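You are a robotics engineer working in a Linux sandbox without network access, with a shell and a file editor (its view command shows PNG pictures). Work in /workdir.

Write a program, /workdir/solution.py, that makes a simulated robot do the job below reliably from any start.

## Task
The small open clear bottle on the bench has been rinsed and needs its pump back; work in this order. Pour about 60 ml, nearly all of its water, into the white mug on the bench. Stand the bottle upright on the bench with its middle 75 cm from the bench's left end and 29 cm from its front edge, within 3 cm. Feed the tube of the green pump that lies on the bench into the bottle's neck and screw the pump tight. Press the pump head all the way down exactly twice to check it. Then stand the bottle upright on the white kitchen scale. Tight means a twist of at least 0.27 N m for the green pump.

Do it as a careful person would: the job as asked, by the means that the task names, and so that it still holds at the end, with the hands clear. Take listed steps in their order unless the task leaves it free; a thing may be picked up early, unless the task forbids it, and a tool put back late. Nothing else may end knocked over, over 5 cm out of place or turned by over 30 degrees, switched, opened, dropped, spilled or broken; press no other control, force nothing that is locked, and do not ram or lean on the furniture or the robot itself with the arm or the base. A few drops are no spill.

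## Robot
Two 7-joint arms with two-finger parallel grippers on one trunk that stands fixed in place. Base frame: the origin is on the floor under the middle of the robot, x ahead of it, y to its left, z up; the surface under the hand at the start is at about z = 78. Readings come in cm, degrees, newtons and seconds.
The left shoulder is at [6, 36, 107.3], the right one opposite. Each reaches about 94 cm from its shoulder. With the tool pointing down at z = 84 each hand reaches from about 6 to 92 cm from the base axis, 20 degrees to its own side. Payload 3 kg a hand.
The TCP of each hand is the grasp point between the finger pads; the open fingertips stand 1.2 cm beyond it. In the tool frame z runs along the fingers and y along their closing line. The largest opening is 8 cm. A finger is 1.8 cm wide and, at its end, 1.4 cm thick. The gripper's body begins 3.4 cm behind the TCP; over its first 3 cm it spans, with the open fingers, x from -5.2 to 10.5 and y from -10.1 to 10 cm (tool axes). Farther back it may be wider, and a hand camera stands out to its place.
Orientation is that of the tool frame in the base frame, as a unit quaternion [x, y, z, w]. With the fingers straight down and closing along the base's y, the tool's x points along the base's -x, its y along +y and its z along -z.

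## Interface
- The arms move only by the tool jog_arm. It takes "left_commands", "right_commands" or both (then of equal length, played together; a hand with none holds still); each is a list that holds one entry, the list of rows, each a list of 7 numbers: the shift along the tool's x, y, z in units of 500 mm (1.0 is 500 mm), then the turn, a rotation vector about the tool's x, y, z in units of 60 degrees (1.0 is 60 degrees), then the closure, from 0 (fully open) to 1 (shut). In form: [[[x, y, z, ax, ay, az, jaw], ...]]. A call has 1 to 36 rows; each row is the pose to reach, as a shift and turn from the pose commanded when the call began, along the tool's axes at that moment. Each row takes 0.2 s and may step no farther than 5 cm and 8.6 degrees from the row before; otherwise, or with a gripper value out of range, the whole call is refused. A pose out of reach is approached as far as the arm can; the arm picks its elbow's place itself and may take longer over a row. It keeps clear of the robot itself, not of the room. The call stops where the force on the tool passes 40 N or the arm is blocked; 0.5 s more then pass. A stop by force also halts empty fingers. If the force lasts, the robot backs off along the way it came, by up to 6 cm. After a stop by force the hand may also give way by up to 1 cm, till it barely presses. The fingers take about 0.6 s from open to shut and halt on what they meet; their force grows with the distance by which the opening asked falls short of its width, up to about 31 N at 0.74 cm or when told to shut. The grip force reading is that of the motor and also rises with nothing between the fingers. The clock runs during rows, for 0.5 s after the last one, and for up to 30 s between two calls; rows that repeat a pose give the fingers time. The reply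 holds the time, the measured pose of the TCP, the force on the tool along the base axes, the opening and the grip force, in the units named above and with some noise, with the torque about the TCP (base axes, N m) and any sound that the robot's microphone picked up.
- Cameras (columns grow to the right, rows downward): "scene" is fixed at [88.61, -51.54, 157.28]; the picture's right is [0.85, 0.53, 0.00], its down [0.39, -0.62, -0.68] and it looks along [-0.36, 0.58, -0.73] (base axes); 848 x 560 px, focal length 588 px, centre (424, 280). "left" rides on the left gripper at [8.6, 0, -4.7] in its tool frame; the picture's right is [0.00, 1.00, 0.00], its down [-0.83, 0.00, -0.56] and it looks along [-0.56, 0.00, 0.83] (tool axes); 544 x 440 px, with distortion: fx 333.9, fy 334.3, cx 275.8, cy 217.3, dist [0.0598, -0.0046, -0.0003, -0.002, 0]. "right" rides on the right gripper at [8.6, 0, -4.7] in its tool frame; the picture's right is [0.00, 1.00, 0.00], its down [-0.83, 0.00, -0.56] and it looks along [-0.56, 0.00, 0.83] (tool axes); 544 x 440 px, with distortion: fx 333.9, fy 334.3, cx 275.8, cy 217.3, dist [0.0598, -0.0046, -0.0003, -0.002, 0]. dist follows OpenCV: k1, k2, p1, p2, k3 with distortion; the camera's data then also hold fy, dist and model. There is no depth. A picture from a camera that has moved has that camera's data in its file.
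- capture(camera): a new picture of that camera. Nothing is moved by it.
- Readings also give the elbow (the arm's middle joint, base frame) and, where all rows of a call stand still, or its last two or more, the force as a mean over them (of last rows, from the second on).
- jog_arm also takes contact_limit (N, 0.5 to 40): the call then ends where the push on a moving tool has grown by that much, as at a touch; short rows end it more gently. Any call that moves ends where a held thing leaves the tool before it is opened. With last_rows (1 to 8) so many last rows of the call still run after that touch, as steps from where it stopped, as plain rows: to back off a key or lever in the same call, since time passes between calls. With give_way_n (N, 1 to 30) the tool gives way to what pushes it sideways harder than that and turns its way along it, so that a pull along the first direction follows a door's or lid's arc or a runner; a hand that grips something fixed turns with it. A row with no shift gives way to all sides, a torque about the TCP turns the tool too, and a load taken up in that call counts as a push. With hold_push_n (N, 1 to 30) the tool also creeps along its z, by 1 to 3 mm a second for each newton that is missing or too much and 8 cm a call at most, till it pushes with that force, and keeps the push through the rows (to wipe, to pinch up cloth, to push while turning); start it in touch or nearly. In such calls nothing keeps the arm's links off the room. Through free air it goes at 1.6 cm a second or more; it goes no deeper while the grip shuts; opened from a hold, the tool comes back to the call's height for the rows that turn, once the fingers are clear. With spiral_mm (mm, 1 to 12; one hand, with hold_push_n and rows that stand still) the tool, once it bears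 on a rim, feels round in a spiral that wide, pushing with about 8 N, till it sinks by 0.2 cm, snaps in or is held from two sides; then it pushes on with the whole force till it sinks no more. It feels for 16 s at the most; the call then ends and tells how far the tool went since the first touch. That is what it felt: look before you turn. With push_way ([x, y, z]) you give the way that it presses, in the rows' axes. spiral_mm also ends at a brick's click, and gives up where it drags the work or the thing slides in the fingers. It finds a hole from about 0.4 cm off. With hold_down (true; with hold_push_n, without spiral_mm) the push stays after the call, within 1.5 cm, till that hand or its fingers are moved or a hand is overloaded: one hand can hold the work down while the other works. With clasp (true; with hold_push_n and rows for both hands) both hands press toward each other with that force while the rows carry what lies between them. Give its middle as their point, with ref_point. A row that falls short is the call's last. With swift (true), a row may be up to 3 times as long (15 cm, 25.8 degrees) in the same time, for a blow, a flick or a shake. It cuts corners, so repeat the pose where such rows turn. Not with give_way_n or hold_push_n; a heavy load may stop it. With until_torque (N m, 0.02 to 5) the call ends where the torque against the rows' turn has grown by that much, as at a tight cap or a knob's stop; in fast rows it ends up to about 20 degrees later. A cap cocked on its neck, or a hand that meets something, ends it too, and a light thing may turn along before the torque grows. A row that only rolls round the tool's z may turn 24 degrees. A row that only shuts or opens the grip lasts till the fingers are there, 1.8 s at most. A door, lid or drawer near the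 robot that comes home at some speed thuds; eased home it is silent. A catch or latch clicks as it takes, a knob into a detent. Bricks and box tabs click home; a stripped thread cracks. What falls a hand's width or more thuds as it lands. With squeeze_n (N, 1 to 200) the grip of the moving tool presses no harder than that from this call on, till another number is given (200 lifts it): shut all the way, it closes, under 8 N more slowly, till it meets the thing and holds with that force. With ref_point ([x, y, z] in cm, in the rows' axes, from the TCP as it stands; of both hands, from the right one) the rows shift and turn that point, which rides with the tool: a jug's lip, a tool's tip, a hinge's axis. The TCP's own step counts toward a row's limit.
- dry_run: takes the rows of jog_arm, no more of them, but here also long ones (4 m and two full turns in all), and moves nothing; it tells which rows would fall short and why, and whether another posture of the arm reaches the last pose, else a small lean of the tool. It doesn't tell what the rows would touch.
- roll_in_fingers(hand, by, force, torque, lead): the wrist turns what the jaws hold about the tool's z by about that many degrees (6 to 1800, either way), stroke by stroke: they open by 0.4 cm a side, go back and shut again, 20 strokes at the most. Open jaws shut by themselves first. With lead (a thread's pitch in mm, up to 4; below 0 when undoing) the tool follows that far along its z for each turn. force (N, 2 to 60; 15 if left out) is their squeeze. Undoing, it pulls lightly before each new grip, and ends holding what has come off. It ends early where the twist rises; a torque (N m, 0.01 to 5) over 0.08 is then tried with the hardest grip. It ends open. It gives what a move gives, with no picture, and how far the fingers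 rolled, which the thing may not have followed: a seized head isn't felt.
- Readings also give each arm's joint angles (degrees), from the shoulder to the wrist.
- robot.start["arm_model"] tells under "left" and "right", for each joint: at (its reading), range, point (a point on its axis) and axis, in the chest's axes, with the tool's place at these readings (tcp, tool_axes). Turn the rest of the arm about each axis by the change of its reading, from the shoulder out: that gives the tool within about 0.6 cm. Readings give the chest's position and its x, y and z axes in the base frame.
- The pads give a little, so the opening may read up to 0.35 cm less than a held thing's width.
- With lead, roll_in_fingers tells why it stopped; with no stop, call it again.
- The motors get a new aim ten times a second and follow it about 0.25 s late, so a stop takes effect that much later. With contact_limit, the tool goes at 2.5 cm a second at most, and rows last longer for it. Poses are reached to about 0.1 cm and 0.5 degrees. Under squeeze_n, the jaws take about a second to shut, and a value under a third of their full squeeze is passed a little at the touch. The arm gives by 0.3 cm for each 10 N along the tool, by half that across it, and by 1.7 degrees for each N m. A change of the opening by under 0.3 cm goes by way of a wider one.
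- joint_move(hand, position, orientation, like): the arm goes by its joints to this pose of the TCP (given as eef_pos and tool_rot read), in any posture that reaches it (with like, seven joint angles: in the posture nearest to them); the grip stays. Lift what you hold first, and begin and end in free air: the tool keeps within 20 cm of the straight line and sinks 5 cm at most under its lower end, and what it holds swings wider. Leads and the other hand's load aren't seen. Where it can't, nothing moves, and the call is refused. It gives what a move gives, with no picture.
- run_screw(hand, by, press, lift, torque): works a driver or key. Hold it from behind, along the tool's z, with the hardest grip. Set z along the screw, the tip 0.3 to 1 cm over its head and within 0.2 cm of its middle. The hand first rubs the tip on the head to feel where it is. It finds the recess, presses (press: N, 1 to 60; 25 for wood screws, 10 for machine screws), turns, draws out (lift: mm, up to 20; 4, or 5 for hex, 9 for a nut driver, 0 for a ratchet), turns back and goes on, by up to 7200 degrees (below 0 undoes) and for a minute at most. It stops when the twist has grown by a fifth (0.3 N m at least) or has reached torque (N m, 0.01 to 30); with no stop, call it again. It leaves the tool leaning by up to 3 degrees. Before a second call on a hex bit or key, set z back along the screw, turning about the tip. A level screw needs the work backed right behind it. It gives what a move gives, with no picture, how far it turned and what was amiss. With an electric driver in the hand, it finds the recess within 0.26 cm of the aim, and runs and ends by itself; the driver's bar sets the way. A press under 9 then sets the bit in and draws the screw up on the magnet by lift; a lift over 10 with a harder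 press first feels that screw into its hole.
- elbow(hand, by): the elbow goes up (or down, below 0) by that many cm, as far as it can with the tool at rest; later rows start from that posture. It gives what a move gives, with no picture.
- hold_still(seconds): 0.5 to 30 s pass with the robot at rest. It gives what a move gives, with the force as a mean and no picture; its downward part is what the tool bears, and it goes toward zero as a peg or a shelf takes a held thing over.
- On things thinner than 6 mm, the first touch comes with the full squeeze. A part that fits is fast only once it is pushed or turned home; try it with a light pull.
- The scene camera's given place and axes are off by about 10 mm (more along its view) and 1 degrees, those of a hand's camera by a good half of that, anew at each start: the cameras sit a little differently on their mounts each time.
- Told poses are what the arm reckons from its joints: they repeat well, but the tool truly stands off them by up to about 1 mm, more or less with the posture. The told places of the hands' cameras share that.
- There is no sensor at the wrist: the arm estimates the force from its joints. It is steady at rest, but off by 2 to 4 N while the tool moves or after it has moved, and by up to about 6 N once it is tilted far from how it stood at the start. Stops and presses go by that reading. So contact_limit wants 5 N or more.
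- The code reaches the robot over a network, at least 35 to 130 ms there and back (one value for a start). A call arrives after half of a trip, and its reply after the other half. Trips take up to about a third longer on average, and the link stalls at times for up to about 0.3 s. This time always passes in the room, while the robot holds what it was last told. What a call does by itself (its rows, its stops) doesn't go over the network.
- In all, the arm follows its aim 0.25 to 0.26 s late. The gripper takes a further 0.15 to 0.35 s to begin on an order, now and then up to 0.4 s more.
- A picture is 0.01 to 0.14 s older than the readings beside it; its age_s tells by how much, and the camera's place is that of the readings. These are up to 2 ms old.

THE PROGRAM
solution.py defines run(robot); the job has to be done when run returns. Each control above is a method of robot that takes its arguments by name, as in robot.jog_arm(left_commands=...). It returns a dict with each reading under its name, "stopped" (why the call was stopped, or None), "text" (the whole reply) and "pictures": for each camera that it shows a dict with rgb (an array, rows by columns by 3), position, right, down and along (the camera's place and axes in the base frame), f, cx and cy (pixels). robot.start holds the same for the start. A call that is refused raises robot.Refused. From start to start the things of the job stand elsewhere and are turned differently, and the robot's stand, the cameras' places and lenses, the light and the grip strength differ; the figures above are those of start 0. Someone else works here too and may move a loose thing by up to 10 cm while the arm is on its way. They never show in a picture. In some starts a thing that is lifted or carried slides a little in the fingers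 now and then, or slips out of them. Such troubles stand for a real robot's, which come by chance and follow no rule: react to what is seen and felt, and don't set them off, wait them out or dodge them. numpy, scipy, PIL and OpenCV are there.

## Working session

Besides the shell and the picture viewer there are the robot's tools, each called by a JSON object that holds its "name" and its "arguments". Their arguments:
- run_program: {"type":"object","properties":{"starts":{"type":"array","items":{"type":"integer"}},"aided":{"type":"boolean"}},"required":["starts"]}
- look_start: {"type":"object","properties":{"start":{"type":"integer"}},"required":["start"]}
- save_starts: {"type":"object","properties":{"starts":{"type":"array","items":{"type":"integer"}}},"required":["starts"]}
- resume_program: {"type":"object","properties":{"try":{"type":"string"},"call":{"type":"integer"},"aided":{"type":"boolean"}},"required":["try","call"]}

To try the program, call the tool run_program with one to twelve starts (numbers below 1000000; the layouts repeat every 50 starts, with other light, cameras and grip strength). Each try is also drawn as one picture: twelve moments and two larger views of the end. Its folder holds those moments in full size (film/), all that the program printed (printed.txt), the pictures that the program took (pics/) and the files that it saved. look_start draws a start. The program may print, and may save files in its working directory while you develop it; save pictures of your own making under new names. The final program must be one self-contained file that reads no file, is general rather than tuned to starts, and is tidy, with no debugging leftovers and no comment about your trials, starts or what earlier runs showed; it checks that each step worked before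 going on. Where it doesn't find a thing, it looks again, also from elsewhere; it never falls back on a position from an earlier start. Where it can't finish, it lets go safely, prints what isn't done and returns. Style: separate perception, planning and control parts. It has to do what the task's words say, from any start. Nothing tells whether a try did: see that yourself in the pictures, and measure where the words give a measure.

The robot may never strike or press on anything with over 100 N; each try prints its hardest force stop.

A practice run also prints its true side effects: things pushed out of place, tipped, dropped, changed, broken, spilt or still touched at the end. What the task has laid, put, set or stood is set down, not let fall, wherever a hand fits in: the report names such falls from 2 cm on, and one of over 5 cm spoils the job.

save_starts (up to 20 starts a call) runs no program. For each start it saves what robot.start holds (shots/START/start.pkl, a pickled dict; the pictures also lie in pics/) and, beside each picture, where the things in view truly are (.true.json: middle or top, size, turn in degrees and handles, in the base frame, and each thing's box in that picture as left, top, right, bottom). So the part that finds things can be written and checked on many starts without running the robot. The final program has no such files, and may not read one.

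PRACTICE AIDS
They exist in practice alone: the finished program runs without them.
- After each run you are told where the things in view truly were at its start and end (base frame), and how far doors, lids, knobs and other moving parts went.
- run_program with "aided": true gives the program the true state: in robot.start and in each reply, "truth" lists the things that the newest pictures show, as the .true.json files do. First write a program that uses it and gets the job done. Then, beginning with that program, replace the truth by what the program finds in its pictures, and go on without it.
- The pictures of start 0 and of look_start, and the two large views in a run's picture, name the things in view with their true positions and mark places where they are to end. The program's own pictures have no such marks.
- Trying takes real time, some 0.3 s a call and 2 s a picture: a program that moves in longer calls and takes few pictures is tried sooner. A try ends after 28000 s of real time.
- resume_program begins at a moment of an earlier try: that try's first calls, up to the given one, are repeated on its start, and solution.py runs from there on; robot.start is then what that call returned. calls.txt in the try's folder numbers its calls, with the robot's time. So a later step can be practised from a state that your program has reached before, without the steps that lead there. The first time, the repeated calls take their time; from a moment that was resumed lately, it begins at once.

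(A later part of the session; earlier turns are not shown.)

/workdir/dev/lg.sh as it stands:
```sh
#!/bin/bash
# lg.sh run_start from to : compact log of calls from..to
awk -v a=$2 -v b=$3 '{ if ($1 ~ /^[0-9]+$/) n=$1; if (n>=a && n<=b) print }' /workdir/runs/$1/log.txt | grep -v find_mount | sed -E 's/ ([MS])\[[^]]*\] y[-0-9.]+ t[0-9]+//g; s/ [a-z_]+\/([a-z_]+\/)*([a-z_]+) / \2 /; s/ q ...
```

```bash
cd /workdir; grep -n "TROUBLE" runs/012_start50/log.txt; grep -E "screw_tight|press_twice|find_collar" runs/012_start50/log.txt | tail -n +52 | sed -E 's/ ([MS])\[[^]]*\] y[-0-9.]+ t[0-9]+//g; s/ q \[[^]]*\]//' | cut -c1-230 | head -70
```

```text
226:!!!!! TROUBLE Missed("the pump's head did not go all the way down") 
253:!!!!! TROUBLE Missed("the pump's head did not go all the way down") 
280:!!!!! TROUBLE Missed("the pump's head did not go all the way down") 
149 t204.1 screw_tight/stroke R 5  [59.69 -4.59 90.67] y51 p14 F [0.0, 3.5, 4.2] op 2.77 33.2 ('Tz', 0.03, -0.53)  
150 t206.1 screw_tight R 1 {'squeeze_n': 200} [59.74 -4.64 90.67] y51 p14 F [-3.6, 5.1, 1.0] op 4.65 0.2 ('Tz', 0.14, -0.61)  
151 t208.8 screw_tight R 11  [59.76 -4.38 90.6 ] y127 p14 F [-1.2, 0.0, -1.8] op 4.65 0.1 ('Tz', -0.02, -0.01)  
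153 LOOK screw_tight/see_collar/follow_mouth left B[59.8 -4.6 84.4] y-101.0 t0 P[59.8 -4.6 85.4] y-125.0 t0 H[59.3 -4.4 93.9] now-0.0
      find_collar [59.68 -4.46 90.67] 0.83 (0.2s)
154 t211.3 screw_tight R 1 {'squeeze_n': 30} [59.72 -4.41 90.59] y127 p14 F [-2.2, 1.0, -2.9] op 2.77 33.3 ('Tz', -0.05, 0.04)  
155 t212.8 screw_tight/stroke R 5  [59.79 -4.43 90.58] y102 p14 F [-4.4, 1.1, 0.4] op 2.77 32.8 ('Tz', 0.05, -0.31)  
156 t214.6 screw_tight/stroke R 5  [59.75 -4.38 90.55] y76 p14 F [-1.4, 3.7, 1.1] op 2.77 33.0 ('Tz', -0.15, -0.66)  
157 t216.2 screw_tight/stroke R 5  [59.83 -4.34 90.54] y52 p14 F [1.6, 3.2, 4.7] op 2.77 33.0 ('Tz', -0.14, -0.44)  
158 t218.0 screw_tight R 1 {'squeeze_n': 200} [59.86 -4.39 90.53] y52 p14 F [-1.6, 5.8, 2.1] op 4.69 0.1 ('Tz', -0.13, -0.42)  
159 t220.8 screw_tight R 11  [59.82 -4.54 90.56] y127 p14 F [-0.7, 0.0, -3.0] op 4.69 0.1 ('Tz', -0.06, -0.05)  
161 LOOK screw_tight/see_collar/follow_mouth left B[59.8 -4.5 84.4] y-100.0 t0 P[59.8 -4.5 85.3] y160.0 t0 H[59.8 -4.  93.8] now-0.0
      find_collar [59.72 -4.47 90.59] 0.86 (0.2s)
162 t223.3 screw_tight R 1 {'squeeze_n': 30} [59.81 -4.5  90.57] y127 p14 F [-3.6, -0.7, -2.4] op 2.77 32.6 ('Tz', -0.13, -0.17)  
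163 t224.8 screw_tight/stroke R 5  [59.81 -4.56 90.55] y102 p14 F [-4.0, 3.6, -3.3] op 2.77 32.4 ('Tz', -0.04, -0.18)  
164 t226.5 screw_tight/stroke R 5  [59.81 -4.51 90.53] y77 p14 F [-2.1, 1.5, 3.6] op 2.77 32.7 ('Tz', 0.06, -0.47)  
165 t228.1 screw_tight/stroke R 5  [59.75 -4.47 90.52] y52 p14 F [0.2, 1.2, 4.6] op 2.77 33.1 ('Tz', -0.08, -0.5)  
166 t229.9 screw_tight R 1 {'squeeze_n': 200} [59.78 -4.52 90.51] y52 p14 F [-1.5, 4.7, 1.6] op 4.69 0.1 ('Tz', -0.05, -0.59)  
167 t232.7 screw_tight R 11  [59.82 -4.44 90.49] y126 p14 F [-2.6, 0.8, -1.2] op 4.69 0.1 ('Tz', -0.19, 0.01)  
169 LOOK screw_tight/see_collar/follow_mouth left B[59.8 -4.6 84.4] y-100.0 t0 P[59.8 -4.6 85.3] y85.0 t0 H[60.3 -4.4 93.8] now-0.0
      find_collar [59.72 -4.49 90.54] 0.83 (0.2s)
170 t235.6 screw_tight R 1 {'squeeze_n': 30} [59.84 -4.46 90.5 ] y126 p14 F [-5.4, -0.9, -1.1] op 2.81 33.3 ('Tz', -0.13, -0.1)  
171 t237.2 screw_tight/stroke R 5  [59.87 -4.51 90.46] y101 p14 F [-5.8, 1.0, -1.4] op 2.81 33.3 ('Tz', 0.03, -0.27)  
172 t238.7 screw_tight/stroke R 5  [59.88 -4.49 90.44] y76 p14 F [-4.9, 2.8, -1.1] op 2.81 33.3 ('Tz', 0.05, -0.51)  
173 t240.4 screw_tight/stroke R 5  [59.83 -4.49 90.42] y51 p14 F [0.8, 2.4, 2.9] op 2.81 33.3 ('Tz', -0.23, -0.34)  
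174 t241.4 screw_tight R 1 {'squeeze_n': 200} [59.79 -4.44 90.42] y51 p14 F [-2.2, 4.6, 1.9] op 4.69 0.0 ('Tz', -0.07, -0.46)  
175 t244.2 screw_tight R 11  [59.91 -4.69 90.45] y126 p14 F [-2.2, 1.6, -1.5] op 4.69 0.0 ('Tz', -0.05, -0.05)  
177 LOOK screw_tight/see_collar/follow_mouth left B[59.8 -4.6 84.4] y-100.0 t1 P[59.8 -4.6 85.2] y9.0 t1 H[60.1 -5.1 93.7] now-0.0
      find_collar [59.72 -4.54 90.48] 0.83 (0.2s)
178 t247.1 screw_tight R 1 {'squeeze_n': 30} [59.94 -4.67 90.48] y127 p14 F [-4.0, 0.5, -1.4] op 2.81 32.8 ('Tz', -0.13, -0.03)  
179 t248.7 screw_tight/stroke R 5  [59.87 -4.74 90.47] y101 p14 F [-3.6, 1.2, -0.2] op 2.81 32.9 ('Tz', -0.03, -0.31)  
180 t250.2 screw_tight/stroke R 5  [59.78 -4.72 90.46] y77 p14 F [-1.1, 2.6, 2.7] op 2.81 33.4 ('Tz', -0.54, 0.04)  
181 rest screw_tight/twist TL [-0.65, -0.42, -0.61] TR [-0.18, -0.18, 0.1] FL [-0.3, 5.0, -2.2] FR [-0.4, 1.5, 3.5]
182 rest screw_tight/twist TL [-0.61, -0.29, -0.21] TR [-0.15, -0.23, -0.34] FL [-1.4, 3.9, -2.3] FR [-1.2, 4.2, 3.5]
183 rest screw_tight/twist TL [-0.5, -0.3, -0.14] TR [-0.24, -0.26, -0.42] FL [-0.4, 3.5, -1.6] FR [-2.1, 4.2, 4.5]
184 t254.3 screw_tight R 1 {'squeeze_n': 200} [59.78 -4.71 90.44] y77 p14 F [-3.1, 4.5, 1.5] op 4.69 0.1 ('Tz', -0.22, -0.42)  
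185 rest screw_tight/twist TL [-0.57, -0.18, -0.16] TR [-0.13, -0.22, -0.39] FL [0.1, 3.1, -1.1] FR [-3.0, 4.5, 1.3]
186 rest screw_tight/twist TL [-0.57, -0.16, -0.17] TR [-0.12, -0.22, -0.44] FL [0.3, 2.9, -1.1] FR [-3.3, 4.5, 1.2]
187 rest screw_tight/twist TL [-0.58, -0.2, -0.19] TR [-0.12, -0.24, -0.44] FL [0.5, 2.8, -1.0] FR [-3.2, 4.4, 1.2]
188 t259.6 screw_tight R 8  [60.01 -4.62 90.33] y126 p14 F [-2.7, 2.9, -5.5] op 4.69 0.1 ('Tz', -0.19, 0.01)  
190 LOOK screw_tight/see_collar/follow_mouth left B[59.8 -4.6 84.4] y-100.0 t1 P[59.8 -4.6 85.2] y-40.0 t1 H[59.7 -5.1 93.7] now-0.0
      find_collar [59.74 -4.52 90.44] 0.82 (0.2s)
191 t262.2 screw_tight R 1 {'squeeze_n': 30} [59.93 -4.64 90.38] y126 p14 F [-3.9, -0.5, -3.4] op 2.81 32.9 ('Tz', -0.01, -0.09)  
192 t263.8 screw_tight/stroke R 5  [59.84 -4.78 90.36] y102 p14 F [-4.4, 0.1, 0.0] op 2.77 33.0 ('Tz', -0.64, 0.38)  
193 rest screw_tight/twist TL [-0.33, 0.01, -0.73] TR [-0.08, -0.2, 0.42] FL [0.5, 3.4, 0.3] FR [-4.6, 0.3, -1.2]
194 rest screw_tight/twist TL [-0.31, 0.02, -0.73] TR [-0.1, -0.19, 0.45] FL [0.6, 3.6, 0.4] FR [-4.3, 0.4, -0.9]
195 rest screw_tight/twist TL [-0.34, -0.01, -0.73] TR [-0.08, -0.2, 0.42] FL [0.5, 3.5, 0.2] FR [-4.3, 0.5, -1.0]
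196 t268.1 screw_tight R 1 {'squeeze_n': 200} [59.89 -4.66 90.38] y101 p14 F [-4.4, 3.3, -1.3] op 4.65 0.0 ('Tz', -0.07, -0.31)  
197 rest screw_tight/twist TL [-0.36, -0.18, -0.06] TR [-0.06, -0.09, -0.33] FL [0.5, 0.5, 0.0] FR [-4.5, 3.6, -1.5]
198 rest screw_tight/twist TL [-0.32, -0.15, -0.05] TR [-0.11, -0.11, -0.31] FL [0.4, 0.4, 0.1] FR [-4.2, 3.7, -1.1]
199 rest screw_tight/twist TL [-0.31, -0.15, -0.04] TR [-0.14, -0.09, -0.3] FL [0.4, 0.2, -0.2] FR [-4.0, 3.6, -0.9]
200 t272.0 screw_tight R 1  [59.94 -4.74 90.42] y107 p14 F [-4.5, 3.5, -1.4] op 4.65 0.1 ('Tz', -0.07, -0.34)  
202 LOOK screw_tight/see_collar/follow_mouth left B[59.7 -4.5 84.4] y-101.0 t0 P[59.7 -4.5 85.1] y-52.0 t0 H[59.5 -5.  93.6] now-0.0
      find_collar [59.69 -4.44 90.42] 0.81 (0.2s)
204 LOOK press_twice/see_collar/follow_mouth left B[59.7 -4.5 84.4] y-101.0 t0 P[59.7 -4.5 85.1] y-52.0 t0 H[59.5 -5.  93.6] now-0.0
      find_collar [59.69 -4.44 90.43] 0.81 (0.2s)
205 t279.2 press_twice R 18  [ 59.77  -4.36 102.53] y140 p90 F [1.3, -0.4, 1.0] op 4.65 0.0   
206 t280.9 press_twice R 1 {'squeeze_n': 200} [ 59.77  -4.38 102.5 ] y140 p90 F [0.9, 0.0, 0.8] op 0.0 23.2   
207 t281.8 press_twice R 2  [59.85 -4.42 96.5 ] y140 p90 F [2.7, -0.9, 2.5] op 0.0 23.5   
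208 t284.4 press_twice R 12 {'contact_limit': 5} [59.83 -4.39 95.54] y140 p90 F [1.4, 0.1, 1.6] op 0.0 22.8   STOP stopped in row 10 (right hand): the force on the tool changed by as much as was asked; the
209 t287.6 press_twice R 17 {'contact_limit': 22} [59.89 -4.37 94.96] y140 p90 F [-0.3, -1.1, 12.4] op 0.0 22.6  ['heard: click'] STOP stopped in row 13 (right hand): the force on the tool changed by as much as was asked; the
210 t289.2 press_twice R 5  [59.72 -4.43 96.89] y140 p90 F [1.9, 0.1, -1.2] op 0.0 23.1   
211 t289.9 press_twice R 1  [59.83 -4.44 96.51] y140 p90 F [0.5, 0.3, 0.1] op 0.0 22.9   
217 t307.3 press_twice/hold_bottle/take_bottle/look_down_on L 13  [60.03 -0.17 99.3 ] y-95 p56 F [-0.4, -0.1, 2.9] op 7.99 0.0   
219 LOOK press_twice/hold_bottle/take_bottle/look_down_on left B[59.7 -4.5 84.4] y-101.0 t0 P[59.7 -4.5 85.1] y-52.0 t0 H[59.4 -5.  93.6] now-0.0
220 dry press_twice/hold_bottle/take_bottle every row is in reach
221 t311.8 press_twice/hold_bottle/take_bottle L 10  [54.98  3.47 85.7 ] y-60 p-0 F [-0.2, 4.0, 0.2] op 7.99 0.0   
222 t313.6 press_twice/hold_bottle/take_bottle L 6  [59.55 -4.38 84.15] y-60 p-0 F [-0.9, 4.2, -0.4] op 7.99 0.0   
224 LOOK press_twice/hold_bottle/take_bottle left B[59.7 -4.5 84.4] y-101.0 t0 P[59.7 -4.5 85.1] y-52.0 t0 H[59.4 -5.  93.6] now-0.0
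      find_collar [59.65 -4.46 90.39] 0.84 (0.2s)
```

```bash
cd /workdir && W=260 dev/lg.sh 012_start62 1 21 q
```

```text
1 t2.1 find_goal R 7 [ 49.98 -42.04 117.99] y180 p90 q [ 4 -22 -11 125 -4 76 -4] F [0.1, 0.9, 1.4] op 7.99 0.0 
2 t3.9 find_goal L 5 [ 49.79 45.05 121.41] y-180 p58 q [ -6 1 -3 94 -5 116 -10] F [0.5, -2.5, -1.6] op 7.99 0.0 
4 LOOK find_goal left B[58.2 16.2 84.4] y136.0 t0 H[56. -9.5 79.2] now-0.0
 find_bench_corner [36.51 79.94 78. ] 0.50
5 t7.3 survey L 7 [ 63.04 19.13 121.07] y-180 p74 q [ 9 20 8 69 2 107 17] F [0.7, -0.5, -2.1] op 7.99 0.0 
7 LOOK survey left B[58.2 16.2 84.4] y136.0 t0 H[56. -9.5 79.2] now-0.0
 find_scale [77.51 28.04 0.5 ] 0.98
 find_mug [97.96 28.94] 0.45
 find_pump [ 59.18 -9.99 179.5 105.47] 0.83
 find_bottle [ 57.7 16.35 -70. ] 1.09
8 t12.5 make_room L 6 [ 50.2 41.97 118.01] y180 p90 q [ -3 -21 -4 124 -1 76 -7] F [-0.8, -2.2, -1.2] op 7.99 0.1 
9 t14.5 survey R 7 [ 63.37 -14.8 121.63] y180 p78 q [ 16 20 4 69 3 103 20] F [-2.4, -1.9, 0.9] op 7.99 0.0 
11 LOOK survey right B[58.2 16.2 84.4] y136.0 t0 P[ 64.5 -10. 79.4] y-90.0 t90 H[56. -9.5 79.2] now-0.0
 find_mug [ 77.46 -18.91] 0.96
12 t19.9 look_down_on R 14 [ 57.2 9.2 105.93] y-87 p61 q [ 38 39 16 64 -32 97 -37] F [-1.3, -0.2, -0.3] op 7.99 0.0 
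13 t21.5 look_down_on R 6 [ 55.15 17.03 100.9 ] y-57 p57 q [ 44 45 18 64 -43 88 -56] F [-1.4, 1.2, -0.2] op 7.99 0.2 
!!!!! TROUBLE Missed('the right arm fell short') 
14 t22.3 _let_go2/let_go/clear_right R 15 [ 55.15 16.98 101.05] y-57 p57 q [ 44 44 18 64 -43 88 -56] F [-1.7, 1.4, -1.1] op 7.99 0.0 
15 t23.1 _let_go2/let_go/put_bottle_back R 15 [ 55.15 16.99 101.05] y-57 p57 q [ 44 44 18 64 -43 88 -56] F [-2.0, 1.6, -1.4] op 7.99 0.0 
16 t23.9 look_down_on R 3 [ 55.15 16.99 101.04] y-57 p57 q [ 44 44 18 64 -43 88 -56] F [-1.9, 1.7, -1.2] op 7.99 0.0 
!!!!! TROUBLE Missed('the right arm fell short') 
17 t24.6 _let_go2/let_go/clear_right R 15 [ 55.15 16.99 101.05] y-57 p57 q [ 44 44 18 64 -43 88 -56] F [-1.7, 1.8, -1.2] op 7.99 0.1 
18 t25.4 _let_go2/let_go/put_bottle_back R 15 [ 55.15 16.98 101.05] y-57 p57 q [ 44 44 18 64 -43 88 -56] F [-1.7, 1.7, -1.5] op 7.99 0.0 
19 t26.2 look_down_on R 3 [ 55.15 16.99 101.05] y-57 p57 q [ 44 44 18 64 -43 88 -56] F [-1.4, 1.8, -1.2] op 7.99 0.1 
!!!!! TROUBLE Missed('the right arm fell short') 
20 t27.0 _let_go2/let_go/clear_right R 15 [ 55.15 16.99 101.05] y-57 p57 q [ 44 44 18 64 -43 88 -56] F [-1.5, 1.9, -1.1] op 7.99 0.1 
21 t27.8 _let_go2/let_go/put_bottle_back R 15 [ 55.15 16.99 101.05] y-57 p57 q [ 44 44 18 64 -43 88 -56] F [-1.7, 1.9, -1.1] op 7.99 0.0 
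```

```bash
cd /workdir && grep -n "TROUBLE" runs/012_start{56,60,73,55,68,51}/log.txt; grep -i -A12 "press" runs/008_start0/printed.txt | head -50 | cut -c1-220
```

```text
runs/012_start56/log.txt:241:!!!!! TROUBLE Missed("the pump's head is not under the fingers") 
runs/012_start56/log.txt:279:!!!!! TROUBLE Missed('the bottle is not to be seen') 
runs/012_start56/log.txt:308:!!!!! TROUBLE Missed('the bottle is not to be seen') 
runs/012_start60/log.txt:57:!!!!! TROUBLE Missed('what the right hand held slipped out of it') 
runs/012_start60/log.txt:90:!!!!! TROUBLE Missed('the bottle is not to be seen') 
runs/012_start60/log.txt:119:!!!!! TROUBLE Missed('the bottle is not to be seen') 
runs/012_start73/log.txt:165:!!!!! TROUBLE Missed("the bottle's neck is not to be seen in the fingers") 
runs/012_start73/log.txt:206:!!!!! TROUBLE Missed('the bottle is not to be seen') 
runs/012_start73/log.txt:235:!!!!! TROUBLE Missed('the bottle is not to be seen') 
runs/012_start55/log.txt:196:!!!!! TROUBLE Missed('the tube does not go into the neck') 
runs/012_start55/log.txt:397:!!!!! TROUBLE Missed("the pump's head did not go all the way down") 
runs/012_start55/log.txt:425:!!!!! TROUBLE Missed("the pump's head did not go all the way down") 
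runs/012_start55/log.txt:452:!!!!! TROUBLE Missed("the pump's head did not go all the way down") 
runs/012_start68/log.txt:191:!!!!! TROUBLE Missed('the tube is not to be seen over the bottle') 
runs/012_start68/log.txt:267:!!!!! TROUBLE Missed('the tube does not come over the mouth') 
runs/012_start68/log.txt:436:!!!!! TROUBLE Missed("the pump's head did not go all the way down") 
runs/012_start68/log.txt:462:!!!!! TROUBLE Missed("the pump's head did not go all the way down") 
runs/012_start68/log.txt:489:!!!!! TROUBLE Missed("the pump's head did not go all the way down") 
runs/012_start51/log.txt:300:!!!!! TROUBLE Missed("the pump's head did not go all the way down") 
runs/012_start51/log.txt:327:!!!!! TROUBLE Missed("the pump's head did not go all the way down") 
runs/012_start51/log.txt:353:!!!!! TROUBLE Missed("the pump's head did not go all the way down") 
```

```bash
cd /workdir && W=200 dev/lg.sh 012_start60 12 70
```

```text
12 t20.9 look_down_on R 14 [ 60.75 6.44 105.29] y-86 p61 F [1.4, -0.1, 0.4] op 8.0 0.1 
13 t22.4 look_down_on R 5 [59.97 14.49 99.31] y-52 p56 F [1.8, -0.4, 0.3] op 8.0 0.1 
15 LOOK look_down_on right B[66.9 16.9 84.4] y-65.0 t0 P[ 69.5 -10. 79.4] y-90.0 t90 H[61. -9.5 79.2] now-0.0
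 find_bottle [ 67.02 16.92 -60. ] 0.92
16 dry take_bottle every row is in reach
17 t26.5 take_bottle R 9 [58.12 19.73 86.05] y-17 p8 F [1.8, -0.3, -0.7] op 8.0 0.1 
19 LOOK take_bottle right B[66.9 16.9 84.4] y-65.0 t0 P[ 69.5 -10. 79.4] y-90.0 t90 H[61. -9.5 79.2] now-0.0
 fit_bottle [ 66.87 16.85 -65. ] 0.51
20 t29.8 take_bottle R 6 [66.66 16.85 84.54] y-17 p8 F [0.8, -0.1, 0.7] op 8.0 0.0 
22 LOOK take_bottle right B[66.9 16.9 84.4] y-65.0 t0 P[ 69.5 -10. 79.4] y-90.0 t90 H[61. -9.5 79.2] now-0.0
 find_mouth [66.85 16.83 90.75 0. ] 0.39
23 t33.5 take_bottle R 1 {'sq': 200} [66.65 16.85 84.55] y-17 p8 F [1.3, -0.8, 1.2] op 4.3 32.7 
25 LOOK follow_mouth right B[66.9 16.8 84.4] y-63.0 t0 P[ 69.5 -10. 79.4] y-90.0 t90 H[61. -9.5 79.2] now-0.0
 find_mouth [66.87 16.68 90.68 0. ] 0.34
26 t37.2 lift_bottle R 8 [66.66 16.87 95.98] y-17 p8 F [2.2, -0.2, 0.1] op 4.3 32.6 
28 LOOK follow_mouth right B[66.9 16.8 95.8] y-63.0 t0 P[ 69.5 -10. 79.4] y-90.0 t90 H[61. -9.5 79.2] now-0.0
 find_mouth [ 66.99 16.63 102.06 -3.5 ] 0.36
29 dry pour every row is in reach
30 t43.0 pour R 14 [ 71.76 -23.82 99. ] y-20 p23 F [2.3, 0.0, 0.3] op 4.28 32.8 
32 LOOK pour right B[ 71.9 -23.9 98.8] y-68.0 t25 P[ 69.5 -10. 79.4] y-90.0 t90 H[61. -9.5 79.2] now-0.0
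 find_mouth [ 74.37 -22.72 104.4 -2. ] 0.34
 find_mug [ 83.25 -19.58] 0.86
33 t47.6 pour R 9 [ 78.04 -24.07 94.73] y2 p42 F [1.4, -1.0, 1.2] op 4.28 33.0 
35 LOOK pour right B[ 78.2 -24.3 94.5] y-53.0 t50 P[ 69.5 -10. 79.4] y-90.0 t90 H[61. -9.5 79.2] now-0.0
 find_mouth [ 81.74 -20.94 98.59 0.5 ] 0.35
 find_mug [ 83.35 -19.88] 0.84
36 t51.7 pour R 7 [ 78.96 -25.78 93.58] y31 p65 F [2.0, -1.1, 0.8] op 4.28 32.6 
37 t58.7 pour R 32 [ 81.98 -25.85 94.19] y122 p144 F [0.6, -0.4, 0.1] op 4.26 32.2 
38 rest pour TL [0.35, 0.35, 0.05] TR [-0.04, 0.49, -0.05] FL [3.2, -2.7, 2.2] FR [0.4, -0.1, 0.3]
39 t66.1 pour R 21 [ 71.82 -23.35 98.88] y-20 p22 F [1.4, -0.4, 0.1] op 4.26 32.0 
41 LOOK follow_mouth right B[ 72. -23.5 98.7] y-67.0 t25 P[ 69.5 -10. 79.4] y-90.0 t90 H[61. -9.5 79.2] now-0.0
 find_mouth [ 74.35 -22.23 104.27 -2.5 ] 0.34
42 dry hover every row is in reach
43 t72.0 hover R 14 [70.72 4.86 90.58] y-26 p8 F [0.3, -0.4, 0.0] op 0.0 25.6 ['heard: thud'] STOP row 14 (right hand): the held thing left the tool; the commanded pose is now th
!!!!! TROUBLE Missed('what the right hand held slipped out of it') 
44 t73.5 _let_go2/let_go/clear_right R 1 {'sq': 200} [70.75 4.84 90.8 ] y-26 p8 F [0.5, -1.2, 1.1] op 7.98 0.1 
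45 t78.5 _let_go2/let_go/clear_right R 22 [ 57.38 -14.01 110.16] y-114 p71 F [2.4, 1.0, -0.4] op 7.98 0.0 
46 t81.0 _let_go2/let_go/clear_right R 10 [ 50.04 -42.07 118.05] y180 p90 F [1.9, 0.6, -1.1] op 7.98 0.0 
47 t82.9 survey L 6 [ 62.93 18.45 121.03] y-180 p74 F [-2.0, -1.2, -1.5] op 8.0 0.1 
49 LOOK survey left B[69.6 10.4 79.9] y13.0 t90 H[61. -9.5 79.2] now-0.0
 find_bottle [ 68.71 7.78 -50. ] 0.41
50 t86.3 make_room L 6 [ 50.03 42.1 118.17] y180 p90 F [0.6, -2.1, -0.7] op 8.0 0.1 
51 t89.0 survey R 7 [ 63.48 -15.66 121.72] y180 p78 F [1.5, 0.7, -1.8] op 7.98 0.1 
53 LOOK survey right B[69.6 10.4 79.9] y13.0 t90 P[ 69.5 -10. 79.4] y-90.0 t90 H[61. -9.5 79.2] now-0.0
 find_bottle [ 62.35 -11.45 15. ] 0.44
54 t92.2 survey R 3 [ 67.93 -11.4 123.82] y-180 p94 F [1.6, 0.0, 0.0] op 7.98 0.1 
56 LOOK survey right B[69.6 10.4 79.9] y13.0 t90 P[ 69.5 -10. 79.4] y-90.0 t90 H[61. -9.5 79.2] now-0.0
 find_bottle [65.1 -9.4 0. ] 0.26
57 t95.8 make_room R 8 [ 49.85 -41.92 117.99] y180 p90 F [0.2, -1.0, 0.3] op 7.98 0.1 
58 t97.8 survey L 7 [ 67.77 16.61 123.77] y-180 p92 F [-0.3, -2.4, 0.1] op 8.0 0.0 
60 LOOK survey left B[69.6 10.4 79.9] y13.0 t90 H[61. -9.5 79.2] now-0.0
 find_bottle [68.59 7.56 90. ] 0.47
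61 t100.9 survey L 5 [ 58.33 6.67 119.9 ] y180 p62 F [-0.3, -2.2, -0.4] op 8.0 0.0 
63 LOOK survey left B[69.6 10.4 79.9] y13.0 t90 P[ 69.5 -10. 79.4] y-90.0 t90 H[61. -9.5 79.2] now-0.0
 find_bottle [41.91 -3.08 60. ] 0.42
64 t104.7 survey L 6 [ 66.67 30.48 121.87] y180 p80 F [-0.2, -2.2, 0.0] op 8.0 0.0 
66 LOOK survey left B[69.6 10.4 79.9] y13.0 t90 H[61. -9.5 79.2] now-0.0
 find_bottle [69.03 10.47 50. ] 0.69
67 t108.2 make_room L 5 [ 50.03 41.93 118. ] y-180 p90 F [0.7, -0.6, -0.7] op 8.0 0.1 
68 t111.2 survey R 10 [ 57.26 -2.11 119.94] y180 p62 F [1.5, 2.4, -0.9] op 7.98 0.1 
70 LOOK survey right B[69.6 10.4 79.9] y13.0 t90 P[ 69.5 -10. 79.4] y-90.0 t90 H[61. -9.5 79.2] now-0.0
 find_bottle [40.71 -9.4 55. ] 0.43
```

```bash
cd /workdir && W=200 dev/lg.sh 012_start73 23 128
```

```text
24 LOOK follow_mouth left B[63.4 17. 95.8] y-157.0 t0 P[ 69.5 -10. 79.4] y-90.0 t90 H[61. -9.5 79.2] now-0.0
 find_mouth [ 63.36 17.01 102.18 -0.5 ] 0.53
25 dry pour every row is in reach
26 t33.1 pour L 7 [83.56 15.85 98.98] y16 p22 F [-1.6, 0.7, -3.3] op 3.84 30.6 
28 LOOK pour left B[83.8 16. 98.8] y-175.0 t25 P[ 69.5 -10. 79.4] y-90.0 t90 H[61. -9.5 79.2] now-0.0
 find_mouth [ 85.91 14.54 104.56 2. ] 0.38
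 find_mug [94.59 11.01] 0.84
29 t37.8 pour L 9 [89.86 15.95 94.46] y-5 p42 F [-1.4, -0.1, -3.5] op 3.84 30.4 
31 LOOK pour left B[90. 16.1 94.3] y-177.0 t50 P[ 69.5 -10. 79.4] y-90.0 t90 H[61. -9.5 79.2] now-0.0
 find_mouth [93.36 12.59 98.26 -2. ] 0.40
 find_mug [94.74 11.21] 0.84
32 t41.9 pour L 7 [90.6 17.41 93.64] y-34 p65 F [-1.4, -1.0, -2.4] op 3.84 31.4 
33 t48.8 pour L 32 [93.59 17.26 94.29] y-126 p144 F [-1.9, 1.5, -3.1] op 3.81 29.9 
34 rest pour TL [-0.21, -0.19, -0.01] TR [-0.02, 0.19, 0.07] FL [-1.4, 1.1, -2.9] FR [0.5, -0.6, 0.6]
35 t56.2 pour L 21 [83.51 15.56 98.97] y16 p22 F [-2.0, 0.0, -1.9] op 3.81 29.7 
37 LOOK follow_mouth left B[83.7 15.7 98.7] y-175.0 t25 P[ 69.5 -10. 79.4] y-90.0 t90 H[61. -9.5 79.2] now-0.0
 find_mouth [ 85.85 14.16 104.5 2. ] 0.39
38 dry hover every row is in reach
39 t61.1 hover L 10 [71.21 5.29 86.64] y33 p8 F [-0.8, 1.0, -1.2] op 3.81 30.3 
41 LOOK follow_mouth left B[71.4 5.4 86.5] y-164.0 t0 P[ 69.5 -10. 79.4] y-90.0 t90 H[61. -9.5 79.2] now-0.0
 find_mouth [71.41 5.52 92.84 0.5 ] 0.42
42 t66.4 set_down L 13 {'cl': 6} [71.22 5.28 84.57] y33 p8 F [-1.5, 1.1, -1.9] op 3.81 30.0 STOP row 12 (left hand): the force on the tool changed by as much as was asked; the 
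44 LOOK follow_mouth left B[71.4 5.4 84.4] y-164.0 t0 P[ 69.5 -10. 79.4] y-90.0 t90 H[61. -9.5 79.2] now-0.0
 find_mouth [71.44 5.49 90.73 0.5 ] 0.40
45 t70.3 release_bottle L 1 {'sq': 200} [71.2 5.34 84.55] y33 p8 F [-2.0, 1.3, -2.1] op 7.98 0.1 
46 t73.4 release_bottle L 13 [69.71 1.26 99.27] y68 p56 F [0.1, -0.4, -1.6] op 7.98 0.2 
48 LOOK release_bottle left B[71.3 5.5 84.4] y-164.0 t0 P[ 69.5 -10. 79.4] y-90.0 t90 H[61. -9.5 79.2] now-0.0
 find_bottle [71.36 5.52 20. ] 0.86
49 t78.4 make_room L 16 [ 53.38 34.72 115.64] y161 p85 F [0.8, -1.1, 0.6] op 7.98 0.0 
50 t79.6 make_room L 3 [ 50.07 41.98 117.99] y-180 p90 F [0.6, -0.3, 0.0] op 7.98 0.1 
51 t82.7 look_down_on R 9 [ 63.29 -9.85 102.63] y178 p74 F [0.9, -1.0, 1.1] op 8.0 0.0 
53 LOOK look_down_on right B[71.3 5.5 84.4] y-164.0 t0 P[ 69.5 -10. 79.4] y-90.0 t90 H[61. -9.5 79.2] now-0.0
 find_pump [ 64.27 -9.88 180.65 110.33] 0.88
54 t86.2 take_pump R 5 [61.24 -9.82 92.58] y-179 p104 F [0.6, -1.0, 0.2] op 8.0 0.0 
56 LOOK take_pump right B[71.3 5.5 84.4] y-164.0 t0 P[ 69.5 -10. 79.4] y-90.0 t90 H[61. -9.5 79.2] now-0.0
 find_pump [ 64.24 -9.97 180.3 114.47] 0.89
57 t88.8 take_pump R 3 [64.24 -9.98 83.72] y-180 p104 F [-0.1, -1.0, 2.0] op 5.6 0.0 
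59 LOOK take_pump right B[71.3 5.5 84.4] y-164.0 t0 P[ 69.5 -10. 79.4] y-90.0 t90 H[61. -9.5 79.2] now-0.0
60 t92.3 take_pump R 9 {'cl': 8} [64.26 -9.94 79.64] y-180 p104 F [-0.1, -0.2, 1.8] op 5.6 0.1 
61 t93.9 take_pump R 1 {'sq': 200} [64.25 -9.97 79.63] y-180 p104 F [1.3, -0.6, 1.0] op 2.75 30.6 
62 t95.3 take_pump R 4 [64.2 -9.97 83.62] y-180 p104 F [-0.1, -0.4, -0.2] op 2.75 30.8 
64 LOOK see_pump right B[71.3 5.5 84.4] y-164.0 t0 P[ 69.4 -10. 83.5] y-90.0 t90 H[60.9 -9.5 83.3] now-0.0
 find_held_pump [ 0.07 0. 0.38 -11.27 0. 3.66] 0.96
65 t101.0 take_pump R 20 [ 68.47 -17.49 104.04] y94 p58 F [0.1, 0.6, 0.2] op 2.75 30.7 
66 t103.0 take_pump R 7 [ 68.43 -17.4 103.97] y70 p14 F [0.0, -1.1, 0.7] op 2.75 30.9 
67 t106.1 look_down_on L 13 [71.71 9.87 99.48] y-95 p56 F [-0.9, 1.8, 0.3] op 7.98 0.1 
69 LOOK look_down_on left B[71.3 5.5 84.4] y-164.0 t0 P[ 68.5 -17.3 98.8] y71.0 t0 H[ 69. -17.3 107.3] now-0.0
 find_bottle [71.43 5.45 25. ] 0.91
70 dry take_bottle every row is in reach
71 t110.0 take_bottle L 10 [66.75 13.47 85.75] y-60 p-0 F [-2.6, 1.0, 0.0] op 7.98 0.1 
73 LOOK take_bottle left B[71.3 5.5 84.4] y-164.0 t0 P[ 68.5 -17.3 98.8] y71.0 t0 H[ 69. -17.3 107.3] now-0.0
 fit_bottle [71.39 5.42 20. ] 0.53
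74 t112.9 take_bottle L 6 [71.22 5.67 84.16] y-60 p0 F [-2.4, 2.1, 0.2] op 7.98 0.1 
76 LOOK take_bottle left B[71.3 5.5 84.4] y-164.0 t0 P[ 68.5 -17.3 98.8] y71.0 t0 H[ 69. -17.3 107.3] now-0.0
 find_mouth [71.45 5.54 90.79 0. ] 0.42
77 t115.1 take_bottle L 1 [71.31 5.81 84.2 ] y-60 p0 F [-2.8, 2.0, 0.7] op 7.98 0.0 
78 t117.0 take_bottle L 1 {'sq': 200} [71.31 5.81 84.2 ] y-60 p-0 F [-2.4, 1.3, 0.8] op 4.67 30.9 
80 LOOK follow_mouth left B[71.4 5.6 84.4] y-164.0 t0 P[ 68.5 -17.3 98.8] y71.0 t0 H[ 69. -17.3 107.3] now-0.0
 find_mouth [71.5 5.59 90.81 0. ] 0.42
82 LOOK feed_tube left B[71.4 5.6 84.4] y-164.0 t0 P[ 68.5 -17.3 98.8] y71.0 t0 H[ 69. -17.3 107.3] now-0.0
 find_mouth [71.52 5.6 90.81 0. ] 0.42
84 LOOK see_pump right B[71.4 5.6 84.4] y-164.0 t0 P[ 68.5 -17.3 98.8] y71.0 t0 H[ 69. -17.3 107.3] now-0.0
 find_held_pump [ 0.14 0. 0.33 -11.18 0. 3.63] 0.95
85 t123.1 feed_tube R 8 [ 71.65 5.29 104.59] y109 p16 F [-0.1, -1.0, 1.7] op 2.75 31.4 
87 LOOK see_pump right B[71.4 5.6 84.4] y-164.0 t0 P[71.6 5.2 99.4] y109.0 t2 H[ 71.9 5.9 107.9] now-0.0
 find_held_pump [ 0.15 0. 0.36 -11.16 0. 3.73] 0.95
88 t125.5 aim_tube R 3 {'cl': 6} [ 71.62 5.23 103.21] y109 p16 F [0.3, -1.4, 2.4] op 2.75 31.0 
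90 LOOK aim_tube left B[71.4 5.6 84.4] y-164.0 t0 P[71.7 5.1 98. ] y109.0 t2 H[ 72. 5.8 106.5] now-0.0
 find_tube [71.62 5.44 91.42] 0.51
91 t130.5 feed_tube R 17 {'cl': 6} [71.63 5.2 95.01] y109 p16 F [-0.2, 0.1, 1.9] op 2.75 31.0 
92 t133.5 feed_tube R 12 {'cl': 6} [71.64 5.27 92.05] y108 p16 F [0.8, -0.8, 2.6] op 2.75 31.0 
94 LOOK seat_collar left B[71.4 5.6 84.4] y-164.0 t0 P[71.6 5.2 86.9] y109.0 t2 H[72. 5.8 95.4] now-0.0
 find_collar [71.78 5.34 92. ] 0.62
95 t135.5 seat_collar R 1 [71.34 5.54 91.92] y109 p15 F [1.7, -0.7, 1.6] op 2.75 30.5 
96 t138.0 seat_collar R 14 {'cl': 6} [71.41 5.57 91.01] y109 p15 F [-0.1, -0.5, 3.7] op 2.75 30.5 STOP row 10 (right hand): the force on the tool changed by as much as was asked; the
98 LOOK seat_collar left B[71.4 5.6 84.4] y-164.0 t0 P[71.4 5.6 85.6] y109.0 t0 H[71.8 5.9 94.1] now-0.0
 find_collar [71.56 5.58 90.72] 0.59
100 LOOK follow_mouth left B[71.4 5.6 84.4] y-164.0 t0 P[71.4 5.6 85.6] y109.0 t0 H[71.8 5.9 94.1] now-0.0
 find_collar [71.57 5.58 90.73] 0.58
101 t142.2 stroke R 5 [71.39 5.54 91. ] y90 p15 F [1.6, 2.1, 0.9] op 2.75 31.1 ('Tz', -0.05, -0.38) 
102 t143.8 stroke R 5 [71.26 5.47 91.01] y72 p15 F [4.9, 0.1, 0.3] op 2.75 30.5 ('Tz', -0.08, -0.28) 
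103 rest twist TL [-0.26, -0.07, -0.08] TR [-0.08, -0.14, -0.3] FL [-6.3, 0.3, 2.3] FR [4.1, -0.1, 1.6]
104 rest twist TL [-0.28, -0.03, -0.14] TR [-0.06, -0.22, -0.27] FL [-6.3, 1.1, 2.2] FR [5.4, 1.4, 1.1]
105 rest twist TL [-0.26, -0.11, -0.11] TR [-0.05, -0.07, -0.27] FL [-6.0, 1.0, 2.0] FR [5.3, 1.1, 0.4]
106 t148.7 screw_tight R 1 {'sq': 200} [71.36 5.51 90.99] y72 p15 F [0.5, -0.4, 1.2] op 4.65 0.1 ('Tz', 0.05, -0.27) 
107 rest twist TL [-0.35, -0.03, 0.03] TR [-0.16, 0.13, -0.24] FL [-1.8, 2.3, 1.2] FR [0.8, -0.2, 1.4]
108 rest twist TL [-0.33, -0.02, 0.02] TR [-0.1, 0.1, -0.3] FL [-1.7, 2.2, 1.3] FR [0.3, 0.0, 0.8]
109 rest twist TL [-0.32, -0.03, 0.04] TR [-0.08, 0.1, -0.3] FL [-1.7, 2.1, 1.3] FR [0.3, -0.2, 0.2]
110 t153.5 screw_tight R 6 [71.15 5.57 90.71] y109 p14 F [-0.2, -0.5, 1.0] op 4.65 0.1 ('Tz', 0.12, -0.24) 
112 LOOK follow_mouth left B[71.4 5.6 84.4] y-164.0 t0 P[71.4 5.6 85.6] y72.0 t0 H[71.9 5.6 94.1] now-0.0
 find_collar [71.46 5.75 90.87] 0.85
113 t156.5 screw_tight R 1 {'sq': 30} [71.22 5.6 90.71] y108 p14 F [3.4, -0.6, 1.6] op 2.79 31.0 ('Tz', 0.02, -0.35) 
114 t158.0 stroke R 5 [71.17 5.58 90.69] y90 p14 F [6.1, 1.0, 2.0] op 2.79 30.6 ('Tz', 0.08, -0.28) 
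115 t159.6 stroke R 5 [71.11 5.63 90.68] y72 p14 F [7.5, -1.8, 1.1] op 2.79 31.3 ('Tz', 0.15, -0.39) 
116 t161.1 stroke R 5 [71.01 5.61 90.67] y53 p14 F [11.8, -2.2, 1.5] op 2.8 31.4 ('Tz', 0.19, -0.32) 
117 t163.6 screw_tight R 1 {'sq': 200} [71.24 5.62 90.68] y53 p14 F [-0.4, 0.3, 0.9] op 4.6 0.0 ('Tz', 0.19, -0.34) 
118 t165.9 screw_tight R 8 [70.59 6.08 90.67] y109 p14 F [0.4, -1.3, 1.2] op 4.6 0.1 ('Tz', 0.19, -0.23) 
120 LOOK follow_mouth left B[71.4 5.6 84.4] y-165.0 t1 P[71.4 5.6 85.6] y25.0 t1 H[71.8 5.3 94.1] now-0.0
 find_collar [71.45 5.75 90.84] 0.84
121 t168.8 screw_tight R 1 {'sq': 30} [70.82 6.03 90.78] y109 p14 F [7.3, 1.3, 0.4] op 2.77 31.1 ('Tz', 0.14, -0.29) 
122 t170.4 stroke R 5 [70.89 6.06 90.77] y90 p14 F [11.6, 1.9, 0.7] op 2.77 31.2 ('Tz', 0.24, -0.24) 
123 t171.9 stroke R 5 [71.11 6.19 90.75] y72 p14 F [11.2, -0.7, 1.2] op 2.77 30.9 ('Tz', 0.19, -0.33) 
124 t173.7 stroke R 5 [71.14 6.2 90.75] y54 p14 F [16.4, -2.0, 0.8] op 2.77 30.8 ('Tz', 0.19, -0.1) 
125 t176.1 screw_tight R 1 {'sq': 200} [71.52 6.12 90.78] y54 p14 F [0.6, -0.3, 0.6] op 4.67 0.1 ('Tz', 0.3, -0.25) 
126 t179.0 screw_tight R 8 [70.25 6.14 90.73] y109 p14 F [0.2, -0.7, 0.4] op 4.67 0.2 ('Tz', 0.22, -0.13) 
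128 LOOK follow_mouth left B[71.4 5.6 84.4] y-165.0 t2 P[71.4 5.6 85.6] y2.0 t2 H[71.5 5.3 94.1] now-0.0
 find_collar [71.37 5.86 90.84] 0.75
```

```bash
cd /workdir && W=230 dev/lg.sh 012_start73 109 160 q | grep -v "rest twist"
```

```text
110 t153.5 screw_tight R 6 [71.15 5.57 90.71] y109 p14 q [10 61 14 65 67 76 58] F [-0.2, -0.5, 1.0] op 4.65 0.1 ('Tz', 0.12, -0.24) 
112 LOOK follow_mouth left B[71.4 5.6 84.4] y-164.0 t0 P[71.4 5.6 85.6] y72.0 t0 H[71.9 5.6 94.1] now-0.0
 find_collar [71.46 5.75 90.87] 0.85
113 t156.5 screw_tight R 1 {'sq': 30} [71.22 5.6 90.71] y108 p14 q [10 61 14 65 67 76 58] F [3.4, -0.6, 1.6] op 2.79 31.0 ('Tz', 0.02, -0.35) 
114 t158.0 stroke R 5 [71.17 5.58 90.69] y90 p14 q [ 9 51 18 84 83 57 49] F [6.1, 1.0, 2.0] op 2.79 30.6 ('Tz', 0.08, -0.28) 
115 t159.6 stroke R 5 [71.11 5.63 90.68] y72 p14 q [ 8 46 23 93 106 40 36] F [7.5, -1.8, 1.1] op 2.79 31.3 ('Tz', 0.15, -0.39) 
116 t161.1 stroke R 5 [71.01 5.61 90.67] y53 p14 q [ 10 44 23 95 138 31 14] F [11.8, -2.2, 1.5] op 2.8 31.4 ('Tz', 0.19, -0.32) 
117 t163.6 screw_tight R 1 {'sq': 200} [71.24 5.62 90.68] y53 p14 q [ 10 44 23 94 138 30 15] F [-0.4, 0.3, 0.9] op 4.6 0.0 ('Tz', 0.19, -0.34) 
118 t165.9 screw_tight R 8 [70.59 6.08 90.67] y109 p14 q [ 9 61 17 66 65 75 58] F [0.4, -1.3, 1.2] op 4.6 0.1 ('Tz', 0.19, -0.23) 
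120 LOOK follow_mouth left B[71.4 5.6 84.4] y-165.0 t1 P[71.4 5.6 85.6] y25.0 t1 H[71.8 5.3 94.1] now-0.0
 find_collar [71.45 5.75 90.84] 0.84
121 t168.8 screw_tight R 1 {'sq': 30} [70.82 6.03 90.78] y109 p14 q [ 9 61 17 65 65 75 58] F [7.3, 1.3, 0.4] op 2.77 31.1 ('Tz', 0.14, -0.29) 
122 t170.4 stroke R 5 [70.89 6.06 90.77] y90 p14 q [ 7 51 21 84 82 55 49] F [11.6, 1.9, 0.7] op 2.77 31.2 ('Tz', 0.24, -0.24) 
123 t171.9 stroke R 5 [71.11 6.19 90.75] y72 p14 q [ 6 47 26 92 104 39 36] F [11.2, -0.7, 1.2] op 2.77 30.9 ('Tz', 0.19, -0.33) 
124 t173.7 stroke R 5 [71.14 6.2 90.75] y54 p14 q [ 8 45 26 93 138 30 13] F [16.4, -2.0, 0.8] op 2.77 30.8 ('Tz', 0.19, -0.1) 
125 t176.1 screw_tight R 1 {'sq': 200} [71.52 6.12 90.78] y54 p14 q [ 8 46 26 92 137 29 14] F [0.6, -0.3, 0.6] op 4.67 0.1 ('Tz', 0.3, -0.25) 
126 t179.0 screw_tight R 8 [70.25 6.14 90.73] y109 p14 q [ 7 61 19 67 64 74 58] F [0.2, -0.7, 0.4] op 4.67 0.2 ('Tz', 0.22, -0.13) 
128 LOOK follow_mouth left B[71.4 5.6 84.4] y-165.0 t2 P[71.4 5.6 85.6] y2.0 t2 H[71.5 5.3 94.1] now-0.0
 find_collar [71.37 5.86 90.84] 0.75
129 t181.9 screw_tight R 1 {'sq': 30} [70.58 6.04 90.77] y109 p14 q [ 7 61 19 67 64 74 58] F [9.0, 4.1, 1.1] op 2.78 31.2 ('Tz', 0.16, -0.09) 
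130 t183.5 stroke R 5 [70.69 6.15 90.75] y91 p13 q [ 5 52 24 84 80 54 49] F [12.9, 2.3, 0.6] op 2.78 30.9 ('Tz', 0.15, -0.15) 
131 t185.0 stroke R 5 [70.84 6.22 90.74] y72 p14 q [ 4 48 29 92 104 37 34] F [15.7, 0.4, 1.7] op 2.78 30.9 ('Tz', 0.17, -0.31) 
132 t186.5 stroke R 5 [70.88 6.34 90.77] y54 p14 q [ 6 46 29 93 138 28 12] F [18.2, -3.8, 0.7] op 2.8 31.3 ('Tz', 0.19, -0.2) 
133 t189.3 screw_tight R 1 {'sq': 200} [71.4 6.25 90.76] y54 p14 q [ 6 46 29 92 137 28 13] F [-0.2, 0.2, 1.2] op 4.6 0.1 ('Tz', 0.3, -0.38) 
134 t191.4 screw_tight R 8 [69.92 6.36 90.72] y109 p14 q [ 6 61 22 68 62 73 58] F [5.0, -2.3, 2.1] op 4.65 2.2 ('Tz', 0.21, -0.25) 
136 LOOK follow_mouth left B[71.3 5.6 84.5] y-165.0 t4 P[71.3 5.7 85.6] y8.0 t4 H[71.1 5.7 94.1] now-0.0
 find_collar [71.08 6.11 90.86] 0.72
137 t194.3 screw_tight R 1 {'sq': 30} [70.16 6.4 90.77] y109 p13 q [ 6 61 22 68 62 73 58] F [14.1, 2.2, 1.3] op 2.7 31.1 ('Tz', 0.29, -0.08) 
138 t195.8 stroke R 5 [70.39 6.55 90.74] y91 p13 q [ 3 53 26 85 79 53 48] F [16.9, 2.0, 0.8] op 2.7 30.6 ('Tz', 0.32, -0.14) 
139 t197.4 stroke R 5 [70.49 6.64 90.77] y72 p14 q [ 2 48 32 92 103 35 33] F [20.4, -2.4, 0.7] op 2.72 30.9 ('Tz', 0.33, -0.11) 
140 t198.9 stroke R 5 [70.59 6.82 90.78] y54 p14 q [ 5 47 32 93 138 28 9] F [21.0, -2.7, 1.6] op 2.75 31.2 ('Tz', 0.33, -0.24) 
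141 t201.5 screw_tight R 1 {'sq': 200} [71.17 6.78 90.79] y54 p14 q [ 5 47 32 92 137 27 10] F [0.1, -0.9, 0.6] op 4.65 0.1 ('Tz', 0.24, -0.43) 
142 t203.7 screw_tight R 8 [69.64 6.41 90.65] y109 p13 q [ 4 61 24 70 61 71 58] F [7.3, -1.6, 1.4] op 4.74 3.1 ('Tz', 0.24, -0.15) 
144 LOOK follow_mouth left B[71.3 5.7 84.6] y-164.0 t9 P[71.1 5.8 85.7] y5.0 t9 H[70.5 6.4 94.1] now-0.0
 find_collar [70.64 6.55 90.95] 0.55
145 t206.1 screw_tight R 1 {'sq': 30} [69.88 6.37 90.71] y108 p13 q [ 4 61 24 70 61 71 58] F [14.8, 0.9, 1.1] op 2.86 31.5 ('Tz', 0.25, -0.05) 
146 t207.6 stroke R 5 [69.9 6.56 90.68] y90 p13 q [ 1 52 29 86 78 51 47] F [17.1, 0.7, 0.8] op 2.89 31.5 ('Tz', 0.14, -0.21) 
147 t209.1 stroke R 5 [69.85 6.69 90.7 ] y72 p13 q [ 0 49 35 94 103 34 32] F [20.3, 0.1, 1.3] op 2.94 31.0 ('Tz', 0.23, -0.03) 
148 t210.9 stroke R 5 [69.8 6.94 90.69] y53 p14 q [ 3 47 34 94 141 27 6] F [19.7, -1.5, 1.4] op 2.97 30.5 ('Tz', 0.26, -0.19) 
149 t213.5 screw_tight R 1 {'sq': 200} [70.31 6.87 90.71] y53 p14 q [ 3 47 34 93 140 27 7] F [0.8, -0.1, 0.6] op 4.67 0.1 ('Tz', 0.2, -0.21) 
150 t215.7 screw_tight R 8 [69.37 6.79 90.7 ] y108 p14 q [ 4 60 26 71 59 69 58] F [6.3, -1.9, -1.4] op 4.76 2.8 ('Tz', 0.25, -0.44) 
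152 LOOK follow_mouth left B[71.2 5.6 84.6] y-164.0 t16 P[71. 5.8 85.7] y0.0 t16 H[69.9 7.3 94. ] now-0.0
 find_collar [70.21 7.2 91.1 ] 0.44
!!!!! TROUBLE Missed("the bottle's neck is not to be seen in the fingers") 
153 t219.1 _let_go2/let_go/clear_right R 1 {'sq': 200} [69.44 6.78 90.6 ] y108 p14 q [ 4 61 26 71 59 69 58] F [1.1, -1.0, 0.6] op 8.0 0.0 
154 t224.2 _let_go2/let_go/clear_right R 23 [ 51.37 -38.53 116.4 ] y177 p87 q [ -7 -17 2 123 3 78 -2] F [1.3, -0.7, 0.8] op 8.0 0.1 
155 t225.0 _let_go2/let_go/clear_right R 1 [ 50.02 -42.05 117.98] y180 p90 q [ -8 -21 0 125 0 76 -8] F [1.2, 0.0, 0.0] op 8.0 0.1 
156 t227.3 _let_go2/let_go/put_bottle_back L 9 [71.86 4.73 88.72] y-60 p-0 q [-10 48 29 104 120 54 14] F [-2.6, 1.6, 0.5] op 4.67 31.0 
157 t232.1 _let_go2/let_go/put_bottle_back L 23 {'cl': 6} [71.91 4.82 84.2 ] y-60 p-0 q [ -9 54 28 101 119 56 12] F [-2.9, 1.1, 2.5] op 4.67 30.8 STOP row 21 (left hand): the force on the tool changed by as much as was asked; the 
158 t233.2 _let_go2/let_go/put_bottle_back L 1 {'sq': 200} [71.9 4.82 84.18] y-60 p-0 q [ -9 54 28 101 119 56 12] F [-3.1, 1.9, 1.6] op 7.97 0.2 
159 t238.3 _let_go2/let_go/put_bottle_back L 23 [ 59.58 25.76 110.44] y-134 p72 q [-12 2 17 111 18 75 44] F [0.3, 0.0, 0.6] op 7.97 0.1 
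160 t240.3 _let_go2/let_go/put_bottle_back L 7 [ 50.08 41.98 118.01] y180 p90 q [-16 -21 7 124 3 77 -10] F [-0.1, 0.2, 0.8] op 7.97 0.2 
```

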